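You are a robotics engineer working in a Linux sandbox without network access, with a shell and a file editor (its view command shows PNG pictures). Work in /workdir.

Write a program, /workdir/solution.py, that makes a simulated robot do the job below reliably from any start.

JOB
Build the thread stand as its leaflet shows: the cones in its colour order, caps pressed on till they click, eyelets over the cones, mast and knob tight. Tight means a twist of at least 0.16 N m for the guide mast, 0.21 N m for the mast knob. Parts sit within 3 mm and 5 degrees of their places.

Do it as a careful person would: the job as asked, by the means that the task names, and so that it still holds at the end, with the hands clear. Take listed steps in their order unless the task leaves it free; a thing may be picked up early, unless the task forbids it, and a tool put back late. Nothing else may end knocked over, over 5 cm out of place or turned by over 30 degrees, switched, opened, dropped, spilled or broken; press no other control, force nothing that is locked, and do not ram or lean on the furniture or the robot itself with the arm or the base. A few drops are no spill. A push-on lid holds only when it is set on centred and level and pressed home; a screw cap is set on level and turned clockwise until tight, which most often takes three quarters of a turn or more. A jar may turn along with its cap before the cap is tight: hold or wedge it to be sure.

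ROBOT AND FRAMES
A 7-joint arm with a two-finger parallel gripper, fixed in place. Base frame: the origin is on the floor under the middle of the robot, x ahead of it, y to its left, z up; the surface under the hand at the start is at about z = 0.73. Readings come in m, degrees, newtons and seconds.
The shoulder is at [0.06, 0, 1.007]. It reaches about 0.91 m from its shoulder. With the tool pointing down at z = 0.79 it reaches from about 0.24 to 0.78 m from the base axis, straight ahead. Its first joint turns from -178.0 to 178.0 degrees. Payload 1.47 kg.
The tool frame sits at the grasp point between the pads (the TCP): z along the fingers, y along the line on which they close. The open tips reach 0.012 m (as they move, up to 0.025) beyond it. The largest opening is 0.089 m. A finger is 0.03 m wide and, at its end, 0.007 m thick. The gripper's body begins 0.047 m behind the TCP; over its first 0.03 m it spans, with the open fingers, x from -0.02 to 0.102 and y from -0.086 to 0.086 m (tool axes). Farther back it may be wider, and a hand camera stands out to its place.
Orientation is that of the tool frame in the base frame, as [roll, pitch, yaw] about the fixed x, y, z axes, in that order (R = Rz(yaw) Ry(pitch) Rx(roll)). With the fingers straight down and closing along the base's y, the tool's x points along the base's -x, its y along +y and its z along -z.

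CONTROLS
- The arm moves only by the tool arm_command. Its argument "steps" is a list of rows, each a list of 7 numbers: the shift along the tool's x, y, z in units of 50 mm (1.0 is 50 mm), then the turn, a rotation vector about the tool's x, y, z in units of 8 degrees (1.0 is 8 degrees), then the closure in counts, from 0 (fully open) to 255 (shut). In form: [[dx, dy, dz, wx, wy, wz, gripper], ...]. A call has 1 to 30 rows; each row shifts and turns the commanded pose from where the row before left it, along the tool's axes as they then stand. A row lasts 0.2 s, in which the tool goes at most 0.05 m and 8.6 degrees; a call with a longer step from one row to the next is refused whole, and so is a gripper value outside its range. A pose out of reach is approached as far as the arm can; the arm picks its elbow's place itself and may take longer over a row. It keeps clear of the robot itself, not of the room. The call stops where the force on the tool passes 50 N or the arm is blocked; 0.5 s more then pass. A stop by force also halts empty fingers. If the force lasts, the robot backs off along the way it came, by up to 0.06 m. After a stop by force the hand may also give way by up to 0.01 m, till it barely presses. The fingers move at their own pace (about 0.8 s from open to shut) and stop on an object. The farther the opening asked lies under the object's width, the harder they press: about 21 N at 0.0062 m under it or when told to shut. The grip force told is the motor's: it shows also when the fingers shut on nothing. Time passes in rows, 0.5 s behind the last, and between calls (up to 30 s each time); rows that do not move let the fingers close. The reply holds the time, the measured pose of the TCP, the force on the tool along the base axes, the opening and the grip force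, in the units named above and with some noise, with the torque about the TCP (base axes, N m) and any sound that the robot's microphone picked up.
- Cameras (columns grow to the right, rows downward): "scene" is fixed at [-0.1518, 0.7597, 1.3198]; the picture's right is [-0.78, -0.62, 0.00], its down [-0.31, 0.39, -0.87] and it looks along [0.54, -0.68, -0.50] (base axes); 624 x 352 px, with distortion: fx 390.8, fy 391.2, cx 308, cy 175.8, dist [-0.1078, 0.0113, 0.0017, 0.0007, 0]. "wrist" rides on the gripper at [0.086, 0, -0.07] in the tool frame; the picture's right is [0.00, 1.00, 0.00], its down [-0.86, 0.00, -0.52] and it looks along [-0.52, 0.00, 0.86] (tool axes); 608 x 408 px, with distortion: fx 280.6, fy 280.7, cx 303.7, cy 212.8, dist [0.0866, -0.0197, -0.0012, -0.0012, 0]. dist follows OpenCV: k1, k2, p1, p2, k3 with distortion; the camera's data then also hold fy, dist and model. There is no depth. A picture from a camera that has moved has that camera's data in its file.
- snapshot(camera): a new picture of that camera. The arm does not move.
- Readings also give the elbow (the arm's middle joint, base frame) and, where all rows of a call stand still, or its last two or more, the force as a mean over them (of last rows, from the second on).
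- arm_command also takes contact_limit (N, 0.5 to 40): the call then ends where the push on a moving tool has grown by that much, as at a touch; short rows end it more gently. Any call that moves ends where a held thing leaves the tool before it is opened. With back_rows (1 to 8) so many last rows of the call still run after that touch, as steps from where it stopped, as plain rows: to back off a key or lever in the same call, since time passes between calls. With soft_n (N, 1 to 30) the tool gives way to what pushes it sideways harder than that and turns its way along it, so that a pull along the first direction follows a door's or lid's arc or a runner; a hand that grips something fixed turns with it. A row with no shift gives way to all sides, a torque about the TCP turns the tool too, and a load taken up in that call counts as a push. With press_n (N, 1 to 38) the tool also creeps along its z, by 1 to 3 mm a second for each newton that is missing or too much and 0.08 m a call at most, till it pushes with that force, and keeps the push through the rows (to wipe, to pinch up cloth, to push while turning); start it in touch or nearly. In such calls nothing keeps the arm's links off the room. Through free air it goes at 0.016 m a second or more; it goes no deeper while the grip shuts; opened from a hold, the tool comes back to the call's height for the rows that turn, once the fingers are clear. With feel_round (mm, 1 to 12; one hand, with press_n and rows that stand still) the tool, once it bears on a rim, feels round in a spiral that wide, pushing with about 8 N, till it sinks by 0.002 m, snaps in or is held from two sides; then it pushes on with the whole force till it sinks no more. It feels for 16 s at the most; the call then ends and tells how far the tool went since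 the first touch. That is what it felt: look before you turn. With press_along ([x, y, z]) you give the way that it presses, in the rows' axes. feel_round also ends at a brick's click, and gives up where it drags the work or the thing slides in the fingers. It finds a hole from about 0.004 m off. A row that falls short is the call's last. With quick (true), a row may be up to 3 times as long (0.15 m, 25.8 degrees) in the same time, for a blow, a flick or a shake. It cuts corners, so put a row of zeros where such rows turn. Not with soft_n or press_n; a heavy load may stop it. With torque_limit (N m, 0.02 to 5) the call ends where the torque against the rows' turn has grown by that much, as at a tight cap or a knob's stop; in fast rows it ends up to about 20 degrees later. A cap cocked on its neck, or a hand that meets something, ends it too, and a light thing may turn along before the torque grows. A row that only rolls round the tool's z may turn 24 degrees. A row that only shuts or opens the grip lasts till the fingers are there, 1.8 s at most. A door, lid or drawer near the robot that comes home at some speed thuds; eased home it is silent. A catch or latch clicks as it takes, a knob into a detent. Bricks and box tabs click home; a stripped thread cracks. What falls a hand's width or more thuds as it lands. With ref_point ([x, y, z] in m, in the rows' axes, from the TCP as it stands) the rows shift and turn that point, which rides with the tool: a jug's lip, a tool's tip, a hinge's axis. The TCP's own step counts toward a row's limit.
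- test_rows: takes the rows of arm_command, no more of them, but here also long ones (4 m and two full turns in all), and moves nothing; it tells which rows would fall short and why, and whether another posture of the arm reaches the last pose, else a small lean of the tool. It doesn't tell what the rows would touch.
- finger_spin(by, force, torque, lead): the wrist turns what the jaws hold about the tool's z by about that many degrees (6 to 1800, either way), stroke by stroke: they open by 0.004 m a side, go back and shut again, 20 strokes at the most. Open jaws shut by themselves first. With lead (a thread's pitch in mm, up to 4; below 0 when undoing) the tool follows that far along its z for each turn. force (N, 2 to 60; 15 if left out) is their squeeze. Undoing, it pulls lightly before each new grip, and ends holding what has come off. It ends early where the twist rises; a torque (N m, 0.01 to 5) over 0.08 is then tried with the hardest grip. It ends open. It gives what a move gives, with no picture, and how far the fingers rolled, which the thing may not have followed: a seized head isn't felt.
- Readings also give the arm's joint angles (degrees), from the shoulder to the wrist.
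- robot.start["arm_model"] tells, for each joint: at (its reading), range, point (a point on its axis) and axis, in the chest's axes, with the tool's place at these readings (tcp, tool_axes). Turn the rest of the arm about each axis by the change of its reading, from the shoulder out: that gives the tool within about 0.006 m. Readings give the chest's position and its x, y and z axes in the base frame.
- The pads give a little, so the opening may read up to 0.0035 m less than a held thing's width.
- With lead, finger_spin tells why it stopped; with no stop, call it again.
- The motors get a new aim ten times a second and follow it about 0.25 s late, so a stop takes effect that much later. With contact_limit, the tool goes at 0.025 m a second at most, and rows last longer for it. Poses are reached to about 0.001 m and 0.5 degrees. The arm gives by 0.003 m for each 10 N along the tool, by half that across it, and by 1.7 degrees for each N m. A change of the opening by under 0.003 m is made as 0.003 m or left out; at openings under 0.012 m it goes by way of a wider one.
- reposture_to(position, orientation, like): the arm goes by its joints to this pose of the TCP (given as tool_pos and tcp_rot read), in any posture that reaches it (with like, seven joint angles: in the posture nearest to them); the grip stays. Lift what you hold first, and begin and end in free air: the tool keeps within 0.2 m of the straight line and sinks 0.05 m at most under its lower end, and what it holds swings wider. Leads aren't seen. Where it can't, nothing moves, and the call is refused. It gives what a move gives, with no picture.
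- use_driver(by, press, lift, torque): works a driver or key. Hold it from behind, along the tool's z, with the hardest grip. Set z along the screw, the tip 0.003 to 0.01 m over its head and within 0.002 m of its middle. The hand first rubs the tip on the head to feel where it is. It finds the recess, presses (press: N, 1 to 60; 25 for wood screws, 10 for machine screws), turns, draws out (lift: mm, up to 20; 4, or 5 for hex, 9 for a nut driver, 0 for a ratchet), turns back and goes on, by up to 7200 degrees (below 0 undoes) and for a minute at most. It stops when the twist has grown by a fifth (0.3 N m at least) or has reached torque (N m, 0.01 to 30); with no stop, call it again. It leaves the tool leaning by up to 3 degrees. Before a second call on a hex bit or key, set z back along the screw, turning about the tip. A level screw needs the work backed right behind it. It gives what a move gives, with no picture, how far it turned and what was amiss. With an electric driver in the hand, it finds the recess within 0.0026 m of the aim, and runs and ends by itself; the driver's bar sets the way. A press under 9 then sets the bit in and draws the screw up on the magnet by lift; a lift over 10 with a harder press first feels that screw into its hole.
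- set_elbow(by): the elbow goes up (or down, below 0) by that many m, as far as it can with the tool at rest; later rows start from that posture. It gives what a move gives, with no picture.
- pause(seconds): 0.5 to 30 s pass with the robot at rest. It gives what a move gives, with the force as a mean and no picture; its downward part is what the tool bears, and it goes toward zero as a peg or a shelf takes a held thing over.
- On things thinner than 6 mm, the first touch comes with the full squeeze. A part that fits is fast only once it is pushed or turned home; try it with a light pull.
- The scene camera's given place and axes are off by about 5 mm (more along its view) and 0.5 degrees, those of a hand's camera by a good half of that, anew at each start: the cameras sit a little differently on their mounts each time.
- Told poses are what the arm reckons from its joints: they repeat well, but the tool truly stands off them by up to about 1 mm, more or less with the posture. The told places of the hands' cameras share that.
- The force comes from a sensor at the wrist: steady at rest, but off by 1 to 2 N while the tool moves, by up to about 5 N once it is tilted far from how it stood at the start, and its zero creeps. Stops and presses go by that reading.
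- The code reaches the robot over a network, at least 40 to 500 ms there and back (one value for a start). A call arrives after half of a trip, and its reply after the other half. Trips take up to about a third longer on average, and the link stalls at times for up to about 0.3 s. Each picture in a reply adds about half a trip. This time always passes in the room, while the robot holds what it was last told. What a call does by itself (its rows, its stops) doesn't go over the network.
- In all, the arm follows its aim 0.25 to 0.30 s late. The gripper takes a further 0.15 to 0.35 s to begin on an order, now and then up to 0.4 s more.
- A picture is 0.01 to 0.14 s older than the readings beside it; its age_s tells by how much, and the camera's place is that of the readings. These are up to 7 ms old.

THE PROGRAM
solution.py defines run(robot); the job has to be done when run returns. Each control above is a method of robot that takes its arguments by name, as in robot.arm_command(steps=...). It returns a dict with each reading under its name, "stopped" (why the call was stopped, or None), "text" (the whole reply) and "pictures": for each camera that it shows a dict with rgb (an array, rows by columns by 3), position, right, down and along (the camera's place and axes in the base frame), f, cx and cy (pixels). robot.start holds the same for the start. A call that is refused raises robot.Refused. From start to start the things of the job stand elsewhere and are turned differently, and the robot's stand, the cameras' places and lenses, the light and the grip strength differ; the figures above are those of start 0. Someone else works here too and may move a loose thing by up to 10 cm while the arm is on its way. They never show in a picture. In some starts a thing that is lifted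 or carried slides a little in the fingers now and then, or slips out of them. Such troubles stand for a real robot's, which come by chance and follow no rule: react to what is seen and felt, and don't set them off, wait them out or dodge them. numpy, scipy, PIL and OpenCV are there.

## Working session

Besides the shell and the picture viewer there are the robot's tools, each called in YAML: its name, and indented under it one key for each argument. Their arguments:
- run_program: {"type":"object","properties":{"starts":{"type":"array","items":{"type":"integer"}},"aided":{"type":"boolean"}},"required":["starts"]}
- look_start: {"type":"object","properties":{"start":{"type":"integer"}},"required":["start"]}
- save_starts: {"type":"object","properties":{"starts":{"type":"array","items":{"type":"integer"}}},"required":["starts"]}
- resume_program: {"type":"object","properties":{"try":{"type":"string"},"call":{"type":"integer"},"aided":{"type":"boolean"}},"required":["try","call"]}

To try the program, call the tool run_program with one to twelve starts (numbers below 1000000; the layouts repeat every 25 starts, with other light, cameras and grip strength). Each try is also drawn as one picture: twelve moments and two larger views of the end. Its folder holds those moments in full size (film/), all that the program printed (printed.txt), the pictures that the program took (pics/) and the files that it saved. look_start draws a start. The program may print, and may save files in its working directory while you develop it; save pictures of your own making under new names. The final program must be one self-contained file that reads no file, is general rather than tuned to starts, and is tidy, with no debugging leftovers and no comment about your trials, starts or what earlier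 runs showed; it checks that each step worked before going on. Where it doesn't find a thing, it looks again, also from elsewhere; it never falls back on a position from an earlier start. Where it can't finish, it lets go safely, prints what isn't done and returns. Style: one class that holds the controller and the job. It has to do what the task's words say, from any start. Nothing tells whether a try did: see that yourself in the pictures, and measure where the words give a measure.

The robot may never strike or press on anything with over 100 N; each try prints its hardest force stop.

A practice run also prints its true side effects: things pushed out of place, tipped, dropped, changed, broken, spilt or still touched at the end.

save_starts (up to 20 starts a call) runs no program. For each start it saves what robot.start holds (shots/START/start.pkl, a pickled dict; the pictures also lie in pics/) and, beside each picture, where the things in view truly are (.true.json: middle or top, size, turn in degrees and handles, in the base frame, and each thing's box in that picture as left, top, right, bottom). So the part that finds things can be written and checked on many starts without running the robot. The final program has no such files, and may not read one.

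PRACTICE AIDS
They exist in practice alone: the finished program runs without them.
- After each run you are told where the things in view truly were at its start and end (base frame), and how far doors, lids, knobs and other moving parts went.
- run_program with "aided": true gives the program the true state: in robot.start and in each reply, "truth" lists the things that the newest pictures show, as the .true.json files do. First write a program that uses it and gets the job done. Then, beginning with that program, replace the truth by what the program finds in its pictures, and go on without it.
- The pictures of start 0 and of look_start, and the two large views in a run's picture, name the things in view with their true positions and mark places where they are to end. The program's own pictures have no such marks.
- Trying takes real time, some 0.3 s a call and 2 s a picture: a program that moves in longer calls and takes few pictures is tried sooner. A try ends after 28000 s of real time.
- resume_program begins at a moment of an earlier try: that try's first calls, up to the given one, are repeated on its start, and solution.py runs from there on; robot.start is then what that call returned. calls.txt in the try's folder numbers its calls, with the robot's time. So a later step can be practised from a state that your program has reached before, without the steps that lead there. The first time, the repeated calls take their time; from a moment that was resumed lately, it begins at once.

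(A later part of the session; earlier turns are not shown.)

```bash
cd /workdir && cat src/b_vision.py
```

```text
# ---------------------------------------------------------------- the hand

def fingertip(opening):
    """How far the fingers reach beyond the TCP."""
    return float(np.interp(opening, [28, 54, 70, 89], [23.5, 21.5, 17.5, 11.5]))


def finger_boxes(opening):
    tip, y = fingertip(opening), opening / 2
    knee = [np.interp(opening, [0, 28, 55, 89], v) for v in ([52, 65, 76, 88], [-40, -48, -55, -71])]
    boxes = [((-15, y, tip - 41), (15, y + 7, tip)), ((-10, y + 7, tip - 41), (10, y + 14, tip - 9)),
             ((-15, y, tip - 60), (15, y + 17, tip - 41))]
    for a, b in np.linspace((y + 17, tip - 43), knee, 5)[1:]:
        boxes.append(((-7, a - 12, b - 14), (7, a, b + 2)))
    return [(np.multiply(low, (1, side, 1)), np.multiply(high, (1, side, 1)))
            for low, high in boxes for side in (-1, 1)]


HAND_BODY = np.vstack([box_points(*box) for box in (
    ((-25, -53, -70), (25, 53, -47), 8), ((-31, -53, -110), (31, 53, -70), 10), ((-38, -53, -170), (40, 53, -110), 12),
    ((74, -14, -101), (109, 14, -66), 8), ((36, -6, -125), (76, 6, -100), 10), ((-59, -20, -123), (-34, 20, -83), 10),
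    ((-50, -50, -220), (50, 50, -170), 16), ((-70, -70, -310), (70, 70, -220), 22))])


def hand_points(opening):
    return np.vstack([HAND_BODY] + [box_points(low, high, 8) for low, high in finger_boxes(opening)])


# ---------------------------------------------------------------- pictures

def make_view(picture, tool, opening, mount):
    """A picture without its distortion, with the camera's pose and the pixels that the fingers leave free."""
    f, centre = picture['f'], np.array([picture['cx'], picture['cy']])
    lens = np.array([[f, 0, centre[0]], [0, picture.get('fy', f), centre[1]], [0, 0, 1]])
    ideal = np.array([[f, 0, centre[0]], [0, f, centre[1]], [0, 0, 1]])
    size = picture['rgb'].shape[1::-1]
    maps = cv2.initUndistortRectifyMap(lens, np.array(picture.get('dist', np.zeros(5)), float), None, ideal, size,
                                       cv2.CV_32FC1)
    rgb = cv2.remap(picture['rgb'].astype(np.float32), *maps, cv2.INTER_CUBIC, borderMode=cv2.BORDER_REPLICATE)
    logs = np.log(rgb[::4, ::4].reshape(-1, 3).clip(0) + 10)
    tints = logs - logs.mean(1, keepdims=True)
    greys = tints[(np.abs(tints).max(1) < 0.11) & (logs.mean(1) > 4.3)]
    if len(greys) > 300:
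        rgb = (rgb + 10) * np.exp(-np.median(greys, 0)) - 10
    axes = Rotation.from_matrix(np.array([picture['right'], picture['down'], picture['along']]).T).as_matrix()
    view = Record(rgb=rgb.clip(0, 255), f=f, centre=centre, told=(np.array(picture['position']) * 1000, axes),
                  tool=tool, layers={})
    remount(view, mount)
    view.free = ((maps[0] > 1) & (maps[0] < size[0] - 2) & (maps[1] > 1) & (maps[1] < size[1] - 2)).astype(np.uint8)
    for low, high in finger_boxes(opening):
        corners = project(view, placed(tool, box_points(low, high, 1000)))
        cv2.fillConvexPoly(view.free, cv2.convexHull(corners.astype(np.int32)), 0)
    view.free = cv2.erode(view.free, np.ones((5, 5), np.uint8), borderValue=0)
    return view


def remount(view, mount):
    view.eye, view.axes = compose(view.told, mount)


def covered(views, parts):
    """The views without the pixels that these parts cover."""
    copies = [Record(**{**vars(view), 'free': view.free.copy()}) for view in views]
    for view in copies:
        for part in parts:
            for points in np.array_split(placed(part.pose, part.shape.sparse), 12 if part.kind == 'guide' else 1):
                if ((points - view.eye) @ view.axes[:, 2]).min() > 20:
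                    cv2.fillConvexPoly(view.free, cv2.convexHull(project(view, points).astype(np.int32)), 0)
    return copies


def project(view, points):
    q = (points - view.eye) @ view.axes
    return q[..., :2] / np.maximum(q[..., 2:], 1.0) * view.f + view.centre


def on_level(view, pixels, z):
    """Where the rays through these pixels meet the height z."""
    rays = np.c_[(pixels - view.centre) / view.f, np.ones(len(pixels))] @ view.axes.T
    return view.eye + rays * ((z - view.eye[2]) / np.minimum(rays[:, 2:], -1e-3))


def sample(image, pixels, how=cv2.INTER_LINEAR):
    flat = np.clip(pixels, -9, 4000).astype(np.float32).reshape(-1, 2)
    rows = np.resize(flat, (len(flat) // 256 + 1, 256, 2))
    values = cv2.remap(image, rows, None, how).reshape(-1, *image.shape[2:])
    return values[:len(flat)].reshape(pixels.shape[:-1] + image.shape[2:])


def likeness(logs, paint):
    """How much log colours look like a paint; it falls by 1 or more at a clear edge of such a part."""
    if paint in ('white', 'steel'):
        return logs.min(-1) / 0.25
    rg, gb = logs[..., 0] - logs[..., 1], logs[..., 1] - logs[..., 2]
    if paint == 'grey':
        return -np.hypot(rg, gb) / 0.2
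    a, b, least = HUES[paint]
    return np.clip((a * rg + b * gb - 1.5 * np.abs(b * rg - a * gb) - least) / 0.13, 0, 5)


def layer(view, paint):
    """The picture's log colours and its likeness to a paint, as four channels."""
    if paint not in view.layers:
        logs = np.log(cv2.GaussianBlur(view.rgb, (0, 0), 0.6) + 10)
        view.layers = {paint: np.dstack([logs, likeness(logs, paint)]).astype(np.float32)}
    return view.layers[paint]


def contour(shape, positions, rotations, eye):
    """The edges of a shape in many poses as seen from eye: points, outward normals across the line of
    sight, the length that each stands for (0 where hidden) and their kinds."""
    eye = np.einsum('nji,nj->ni', rotations, eye - positions)[:, None]
    marks = shape.marks
    sight = unit(eye - marks[:, :3])
    across = np.cross(marks[:, 3:6], sight)
    points = np.broadcast_to(marks[:, :3], sight.shape)
    normals = unit(across) * np.sign(np.sum(across * marks[:, 6:9], -1, keepdims=True))
    facing = np.sum(sight * marks[:, 9:12], -1)
    lengths = marks[:, 12] * np.linalg.norm(across, axis=-1) * np.clip(facing * 5 - 0.5, 0, 1)
    kinds = marks[:, 13]
    if shape.profile:
        z, r, angle, wall, length, r0, z0, r1, z1 = shape.samples.T
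        reach, rise = np.hypot(eye[..., 0], eye[..., 1]) + 1e-6, eye[..., 2] - z
        graze = (r - rise * z1 / np.maximum(r1, 1e-6)) / reach
        angle = np.where(wall > 0, angle * np.arccos(np.clip(graze, -1, 1)), angle)
        out, side = reach * np.cos(angle) - r, reach * np.sin(angle)
        seen = np.where(wall > 0, np.abs(graze) < 1, (r0 * out + z0 * rise) * (r1 * out + z1 * rise) < 0)
        for level, radius in shape.profile:
            t = (level - z) / np.where(np.abs(rise) < 1e-6, 1e-6, rise)
            seen &= (r + t * out) ** 2 + (t * side) ** 2 > (radius - 0.2) ** 2
        flat = np.hypot(out, rise) + 1e-6
        sign = np.sign(rise * (r0 + r1) - out * (z0 + z1)) / flat
        shown = np.where(wall > 0, np.abs(side), flat) / np.hypot(flat, side)
        angle = angle + np.arctan2(eye[..., 1], eye[..., 0])
        cos, sin = np.cos(angle), np.sin(angle)
        points = np.hstack([points, np.stack([r * cos, r * sin, z + 0 * cos], -1)])
        normals = np.hstack([normals, np.stack([rise * cos, rise * sin, -out], -1) * sign[..., None]])
        lengths = np.hstack([lengths, length * shown * seen])
        kinds = np.r_[kinds, np.full(len(z), ANY if shape.paint == 'steel' else PAINT)]
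    back = rotations.transpose(0, 2, 1)
    return points @ back + positions[:, None], normals @ back, lengths, kinds.astype(int)


def contrast(inner, outer, kinds):
    """How well the step between two samples of a layer fits each kind of edge, from -1 to 1."""
    step = inner - outer
    change = np.linalg.norm(step[..., :3], axis=-1) / 0.25
    ways = [step[..., 3], -step[..., 3], -step[..., :3].mean(-1) / 0.4, change, 1.5 - change / 1.5]
    return np.clip(np.choose(kinds, ways), -1, 1)


def match(shape, positions, rotations, views, gap=0.0):
    """For each pose, how much edge the pictures bear out (less what they lack), and how much is in view."""
    support, total = np.zeros(len(positions)), np.zeros(len(positions))
    for view in views:
        rows = np.nonzero(np.abs(project(view, positions + rotations @ shape.middle) - view.centre).max(1) <
                          view.centre[0] + (100 if shape.profile else 1e9))[0]
        for part in np.array_split(rows, len(rows) // 2000 + 1) if len(rows) else ():
            points, normals, lengths, kinds = contour(shape, positions[part], rotations[part], view.eye)
            pose, mark = np.nonzero(lengths)
            points, normals = points[pose, mark], normals[pose, mark]
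            shift = normals * np.maximum((points - view.eye) @ view.axes[:, 2:] * 1.5 / view.f, max(gap, shape.fuzz))
            inner, outer = project(view, points - shift), project(view, points + shift)
            weight = lengths[pose, mark] * sample(view.free, outer, cv2.INTER_NEAREST)
            image = layer(view, shape.paint)
            fit = contrast(sample(image, inner), sample(image, outer), kinds[mark])
            shown = np.bincount(pose, weight, len(part))
            support[part] += np.maximum(np.bincount(pose, weight * (fit - 0.35), len(part)), -0.1 * shown)
            total[part] += shown
    return support, total


def quality(shape, pose, views):
    """The share of a part's edges that the two most telling pictures show; about 0.9 at its true pose."""
    scores = sorted((match(shape, pose[0][None], pose[1][None], [view]) for view in views), key=lambda s: -s[0][0])
    support, total = np.sum([score for score in scores if score[1][0] > 20][:2] or [[[0], [0]]], 0)[:, 0]
    return float(support / total + 0.35) if total else 0.0


def sharpness(shape, pose, views, masked=True):
    """How much of the outline lies within a pixel of an edge."""
    edges = [measure_edges(shape, pose, view, 2, masked)[2:] for view in views]
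    offsets, weights = (np.concatenate(column) for column in zip(*edges))
    return float(np.sum(weights / (1 + offsets ** 2)) / (np.sum(weights) + 3))


def climb(shape, pose, views, spread, frame=np.eye(3), rounds=6, count=160):
    """Random search round a pose. The spread gives shifts and turns about the axes of frame."""
    random = np.random.default_rng(0)
    middles, rotations = placed(pose, shape.middle)[None], pose[1][None]
    for k in range(rounds):
        steps = random.normal(size=(count, 6)) * spread * 0.62 ** k
        steps[0] = 0
        parents = np.arange(count) % len(middles)
        middles = middles[parents] + steps[:, :3] @ frame.T
        rotations = turned(steps[:, 3:] @ frame.T) @ rotations[parents]
        support, _ = match(shape, middles - rotations @ shape.middle, rotations, views, 2.5 * 0.7 ** k)
        best = np.argsort(-support)[:5]
        middles, rotations = middles[best], rotations[best]
    return middles[0] - rotations[0] @ shape.middle, rotations[0]


def measure_edges(shape, pose, view, reach, masked):
    """Finds each edge to a fraction of a pixel: points, normals (pixels per mm), offsets (pixels), weights."""
    points, normals, lengths, kinds = contour(shape, pose[0][None], pose[1][None], view.eye)
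    pixels = project(view, points[0])
    keep = (lengths[0] > 0) & (kinds != PLAIN) & (np.abs(pixels - view.centre) < view.centre - 8).all(1)
    if masked:
        keep &= sample(view.free, pixels, cv2.INTER_NEAREST) > 0
    points, normals, lengths, kinds, pixels = points[0, keep], normals[0, keep], lengths[0, keep], kinds[keep], pixels[keep]
    if not keep.any():
        return points, normals, lengths, lengths
    scale = view.f / ((points - view.eye) @ view.axes[:, 2])
    tangents = unit(np.cross(normals, points - view.eye))
    offsets = np.arange(-reach - 0.75, reach + 0.76, 0.25)
    steps = (offsets[:, None, None, None] * normals + np.array([-1.0, 0, 1])[:, None, None] * tangents) / scale[:, None]
    colours = sample(view.rgb, project(view, points + steps), cv2.INTER_CUBIC).mean(1).clip(0)
    logs = np.log(colours + 10)
    tones = np.dstack([logs, likeness(logs, shape.paint)])
    slope = np.linalg.norm(colours[4:] - colours[:-4], axis=-1)
    offsets = offsets[2:-2]
    merit = slope * (0.3 + 0.7 * (contrast(tones[:-4], tones[4:], kinds) > 0)) / (1 + (offsets[:, None] / reach) ** 2)
    peaks = (slope[1:-1] >= slope[2:]) & (slope[1:-1] > slope[:-2])
    k, n = (merit[1:-1] * peaks).argmax(0) + 1, np.arange(len(points))
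    a, b, c = slope[k - 1, n], slope[k, n], slope[k + 1, n]
    found = offsets[k] + 0.125 * np.clip((a - c) / np.minimum(a - 2 * b + c, -1e-6), -2, 2)
    weights = peaks[k - 1, n] * np.clip(b / 15, 0, 1) ** 2 * np.clip(lengths * scale / 4, 0, 1)
    return points, normals * scale[:, None], found, weights


def refine(shape, pose, views, slack, frame=np.eye(3), prior=None, mount=None, masked=True, reaches=(3, 2, 1.5, 1.5)):
    """Least-squares fit of a pose to the edges in the pictures. The slack tells how far it may lie off the
    prior, in shifts and turns about the axes of frame. Given the camera's mount, it fits that as well."""
    prior = prior or pose
    slack = np.r_[slack, 0.15, [4.0] * 3 + [0.5] * 3 if mount else [1e-4] * 6]
    swell = 0.0
    for reach in reaches:
        middle, rows, misses, weights = placed(pose, shape.middle), [], [], []
        for view in views:
            points, normals, found, weight = measure_edges(shape, pose, view, reach, masked)
            rows.append(np.c_[normals @ frame, np.radians(np.cross(points - middle, normals) @ frame),
                              np.ones(len(points)), -normals @ view.axes,
                              -np.radians(np.cross(points - view.eye, normals) @ view.axes)])
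            misses.append(found - swell)
            weights.append(weight)
        rows, misses, weights = np.vstack(rows), np.concatenate(misses), np.concatenate(weights)
        off = np.r_[(middle - placed(prior, shape.middle)) @ frame,
                    rotation_vector(pose[1] @ prior[1].T) @ frame, swell,
                    np.r_[mount[0], rotation_vector(mount[1])] if mount else np.zeros(6)]
        step = np.zeros(13)
        for width in (reach, reach / 2, reach / 3, reach / 4):
            trust = rows.T * weights / (1 + ((misses - rows @ step) / width) ** 2) / 0.7 ** 2
            step = np.linalg.solve(trust @ rows + np.diag(slack ** -2), trust @ misses - off / slack ** 2)
        rotation = turned(frame @ step[3:6]) @ pose[1]
        pose = middle + frame @ step[:3] - rotation @ shape.middle, rotation
        swell += step[6]
        if mount:
            mount = compose(mount, (step[7:10], turned(step[10:])))
            for view in views:
                remount(view, mount)
    return (pose, mount) if mount else pose


def dark_dots(view, z, diameter):
    """Pixels of the round dark spots of this size at the height z."""
    logs = np.log(cv2.GaussianBlur(view.rgb.mean(2), (0, 0), 0.8) + 10)
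    around = cv2.morphologyEx(logs, cv2.MORPH_CLOSE, np.ones((41, 41), np.uint8))
    count, labels, stats, pixels = cv2.connectedComponentsWithStats(((around - logs > 0.6) * view.free).astype(np.uint8))
    dots = []
    for k in range(1, count):
        if stats[k, 4] > 8:
            left, top, width, height = stats[k, :4]
            outline = on_level(view, np.argwhere(labels[top:top + height, left:left + width] == k)[:, ::-1] + [left, top], z)
            sizes = 4 * np.sqrt(np.linalg.eigvalsh(np.cov(outline[:, :2].T)).clip(0))
            if np.all(np.abs(sizes / diameter - 1) < 0.35):
                dots.append(pixels[k])
    return np.reshape(dots, (-1, 2))


def straight_lines(view, z):
    """The long straight edges in a picture, as pairs of points at the height z."""
    lines = cv2.createLineSegmentDetector().detect(view.rgb.mean(2).astype(np.uint8))[0]
    if lines is None:
        return np.zeros((0, 2, 3))
    lines = lines.reshape(-1, 2, 2)
    lines = lines[sample(view.free, lines.mean(1), cv2.INTER_NEAREST) > 0]
    ends = on_level(view, lines.reshape(-1, 2), z).reshape(-1, 2, 3)
    return ends[np.abs(np.linalg.norm(ends[:, 1] - ends[:, 0], axis=1) - 110) < 80]


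# ---------------------------------------------------------------- height maps

MAP_CELL = 2.0
MAP_CORNER = np.array([-400.0, -1000.0])
MAP_SIZE = (760, 1000)


def cells(points):
    index = np.rint((points[..., :2] - MAP_CORNER) / MAP_CELL).astype(int)
    return index[..., 0].clip(0, MAP_SIZE[0] - 1), index[..., 1].clip(0, MAP_SIZE[1] - 1)


def raised(heights, *clouds):
    """A copy of a height map with these points added."""
    heights = heights.copy()
    for points in clouds:
        np.maximum.at(heights, cells(points), points[:, 2].astype(np.float32))
    return heights


def widened(heights, reach):
    size = 2 * int(round(reach / MAP_CELL)) + 1
    return cv2.dilate(heights, cv2.getStructuringElement(cv2.MORPH_ELLIPSE, (size, size)))


def lift_needed(positions, rotations, points, heights, margins):
    """How much each pose has to rise for these points to clear a height map."""
    world = positions[:, None] + points @ rotations.transpose(0, 2, 1)
    return (heights[cells(world)] + margins - world[..., 2]).max(1).clip(0)


def facing(axes):
    """Rotations that take z to each of these axes by the shortest way."""
    across = np.cross(UP, axes) + [1e-9, 0, 0]
    return turned(across / np.linalg.norm(across, axis=-1, keepdims=True) * angle_between(UP, axes)[..., None])


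def level_axes(angles):
    return np.c_[np.cos(np.radians(angles)), np.sin(np.radians(angles)), 0 * np.asarray(angles)]


def lay_down(shape, spots, axes, ground):
    """Poses of a long part that lies over these spots along these level axes, leaning as the ground has it."""
    along = np.linspace(-0.5, 0.5, 13) * shape.length
    z, r = np.array(shape.profile).T
    under = ground[cells(spots[:, None] + along[:, None] * axes[:, None])] + np.interp(along + shape.length / 2, z, r)
    slopes = np.tan(np.radians(np.arange(-24, 25, 3)))
    heights = (under[:, None] - slopes[:, None] * along).max(2) + 1e-3 * np.abs(slopes)
    axes = unit(axes + slopes[heights.argmin(1)][:, None] * UP)
    return np.c_[spots[:, :2], heights.min(1)] - axes * shape.length / 2, facing(axes)


def resting_axes(kind, step):
    """The directions of the axis of a part that lies on its side on level ground."""
    slope = {'seat': -0.72, **dict.fromkeys(COLOURS, -0.096)}.get(kind, 0.0)
    return unit(level_axes(np.arange(0, 360, step)) + UP * slope)


def every(middles, rotations, shape):
    """Each of these rotations with the part's middle at each of these places."""
    middles, rotations = np.repeat(middles, len(rotations), 0), np.tile(rotations, (len(middles), 1, 1))
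    return middles - rotations @ shape.middle, rotations


def depth_below_middle(shape, rotation):
    return -float(((shape.sparse - shape.middle) @ rotation[2]).min())


def guesses(kind, views, spots, ground):
    """Families of poses in which a part could be resting on these spots, by what the pictures show."""
    shape = SHAPES[kind]
    masks = []
    for view in views:
        tone = layer(view, shape.paint)[..., 3]
        if shape.paint == 'white':
            pixels = project(view, spots)
            shown = sample(tone, pixels)[sample(view.free, pixels, cv2.INTER_NEAREST) > 0]
            tone = tone - (np.median(shown) if len(shown) else 0.0)
        mask = ((tone > 0.6) * view.free).astype(np.uint8)
        if kind == 'guide':
            mask[:] = 0
            for pixel in dark_dots(view, np.median(spots[:, 2]) + 32, 12.6):
                cv2.circle(mask, np.rint(pixel).astype(int).tolist(), 3, 1, -1)
        masks.append(cv2.dilate(mask, np.ones((17, 17) if kind in COLOURS else (3, 3), np.uint8)))

    def shown(points):
        votes = sum(sample(mask, project(view, points), cv2.INTER_NEAREST).astype(int) for mask, view in zip(masks, views))
        return points[votes >= (2 if len(views) > 2 else 1)]

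    if shape.paint == 'steel':
        return [every(spots + shape.middle, np.eye(3)[None], shape)]
    if kind == 'guide':
        tops = np.vstack([shown(spots + UP * lift) for lift in (20, 32)])
        return [every(tops - shape.middle, turned(np.arange(0, 360, 4)[:, None] * UP), shape)]
    standing = shown(spots + shape.middle)
    sides = facing(resting_axes(kind, 15 if kind in COLOURS else 30))
    lying = shown(spots + UP * depth_below_middle(shape, sides[0]))[::3 if shape.radius > 20 else 1]
    sideways = every(lying, sides, shape)
    if kind in COLOURS:
        sideways = lay_down(shape, np.repeat(lying, len(sides), 0), unit(sideways[1][:, :, 2] * [1, 1, 0]), ground)
    return [every(standing, np.eye(3)[None], shape), every(standing, facing(-UP[None]), shape), sideways]


def fallen_rods(kind, views, level, ground, allowed):
    """Poses of a steel part that lies along one of the straight edges in the pictures."""
    ends = np.vstack([straight_lines(view, level) for view in views])
    ends = ends[allowed(ends.mean(1))]
    along = unit(ends[:, 1] - ends[:, 0])
    steps = np.stack(np.meshgrid(np.arange(-60, 61, 12), np.arange(-12, 13, 4)), -1).reshape(-1, 2)
    middles = (ends.mean(1)[:, None] + steps @ np.stack([along, np.cross(UP, along)], 1)).reshape(-1, 3)
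    return [lay_down(SHAPES[kind], middles, np.repeat(along, len(steps), 0) * way, ground)
            for way in ((1, -1) if kind == 'mast' else (1,))]


def separation(shape, a, b):
    """How far apart two poses put the ends of a part, taken either way round."""
    ends = [placed(pose, [UP * 0, UP * shape.length]) for pose in (a, b)]
    return min(np.linalg.norm(ends[0] - other, axis=1).max() for other in (ends[1], ends[1][::-1]))


def overlap(shape, pose, other_shape, other_pose):
    """Whether a part would run into another one."""
    core = placed(pose, np.linspace(0.1, 0.9, 3 + int(shape.length / 8))[:, None] * UP * shape.length)
    other = np.vstack([other_shape.sparse, np.linspace(0, 1, 20)[:, None] * UP * other_shape.length])
    return np.linalg.norm(placed(inverse(other_pose), core)[:, None] - other, axis=-1).min() < 6.5


def search(shape, views, families, wanted, taken, earlier=()):
    """The best matches among the guessed poses that leave room for the parts taken and for each other.
    What the earlier pictures show as well belongs to the surroundings."""
    found, doubt = [], 6 * shape.radius + shape.length
    for positions, rotations in families:
        support, total = match(shape, positions, rotations, views, 2.5)
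        support /= total + doubt
        order = np.argsort(-support)[:3000]
        if earlier:
            before, seen = match(shape, positions[order], rotations[order], earlier, 2.5)
            support[order] -= (before / (seen + 20) + 0.1).clip(0)
            order = order[np.argsort(-support[order])]
        tried = []
        for k in order[support[order] > 0][:600]:
            pose = positions[k], rotations[k]
            if len(tried) >= 2 * wanted + 3:
                break
            if any(np.linalg.norm(placed(pose, shape.middle) - middle) < 10 + shape.radius / 2 and
                   np.sum(pose[1] * rotation) > 2.4 for middle, rotation in tried):
                continue
            if not any(overlap(shape, pose, *other) for other in taken):
                tried.append((placed(pose, shape.middle), pose[1]))
                swing = min(15.0, 300 / np.ptp(shape.sparse, axis=0).max())
                lean = swing * (0.5 if abs(pose[1][2, 2]) < 0.9 or shape.length < 30 else 0.0)
                pose = climb(shape, pose, views, [3, 3, 1.5, lean, lean, swing], rounds=5, count=100)
                grade = quality(shape, pose, views)
                if grade > 0.5 and (not earlier or quality(shape, pose, earlier) < grade - 0.2):
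                    merit, shown = match(shape, pose[0][None], pose[1][None], views)
                    found.append((merit[0] / (shown[0] + doubt), pose))
    poses = []
    for _, pose in sorted(found, key=lambda item: -item[0]):
        if len(poses) < wanted and not any(overlap(shape, pose, shape, other) for other in poses):
            poses.append(pose)
    return poses


def settle(kind, pose, views, floor):
    """The exact pose of a part from close pictures. It rests flat unless leaning fits them clearly better."""
    shape = SHAPES[kind]
    swing = min(14.0, 300 / np.ptp(shape.sparse, axis=0).max())
    free = refine(shape, climb(shape, pose, views, [1.5, 1.5, 1.5, swing, swing, swing]), views, [3, 3, 3] + [swing] * 3)
    axis = free[1][:, 2]
    options = np.vstack([UP, -UP, resting_axes(kind, 1)])
    rotation = free[1] if angle_between(axis, options).min() < 1e-3 else \
        turned(unit(np.cross(axis, options[np.argmax(options @ axis)])) * angle_between(axis, options).min()) @ free[1]
    middle = placed(free, shape.middle)
    under = floor[cells(placed(free, shape.sparse))]
    middle[2] = floor[cells(middle)] + depth_below_middle(shape, rotation)
    flat = refine(shape, (middle - rotation @ shape.middle, rotation), views, [3, 3, 0.7, 0.05, 0.05, swing])
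    lead = sharpness(shape, free, views) - sharpness(shape, flat, views)
    return free if lead > (0.03 if np.ptp(under) > 3 else 0.12) else flat
```

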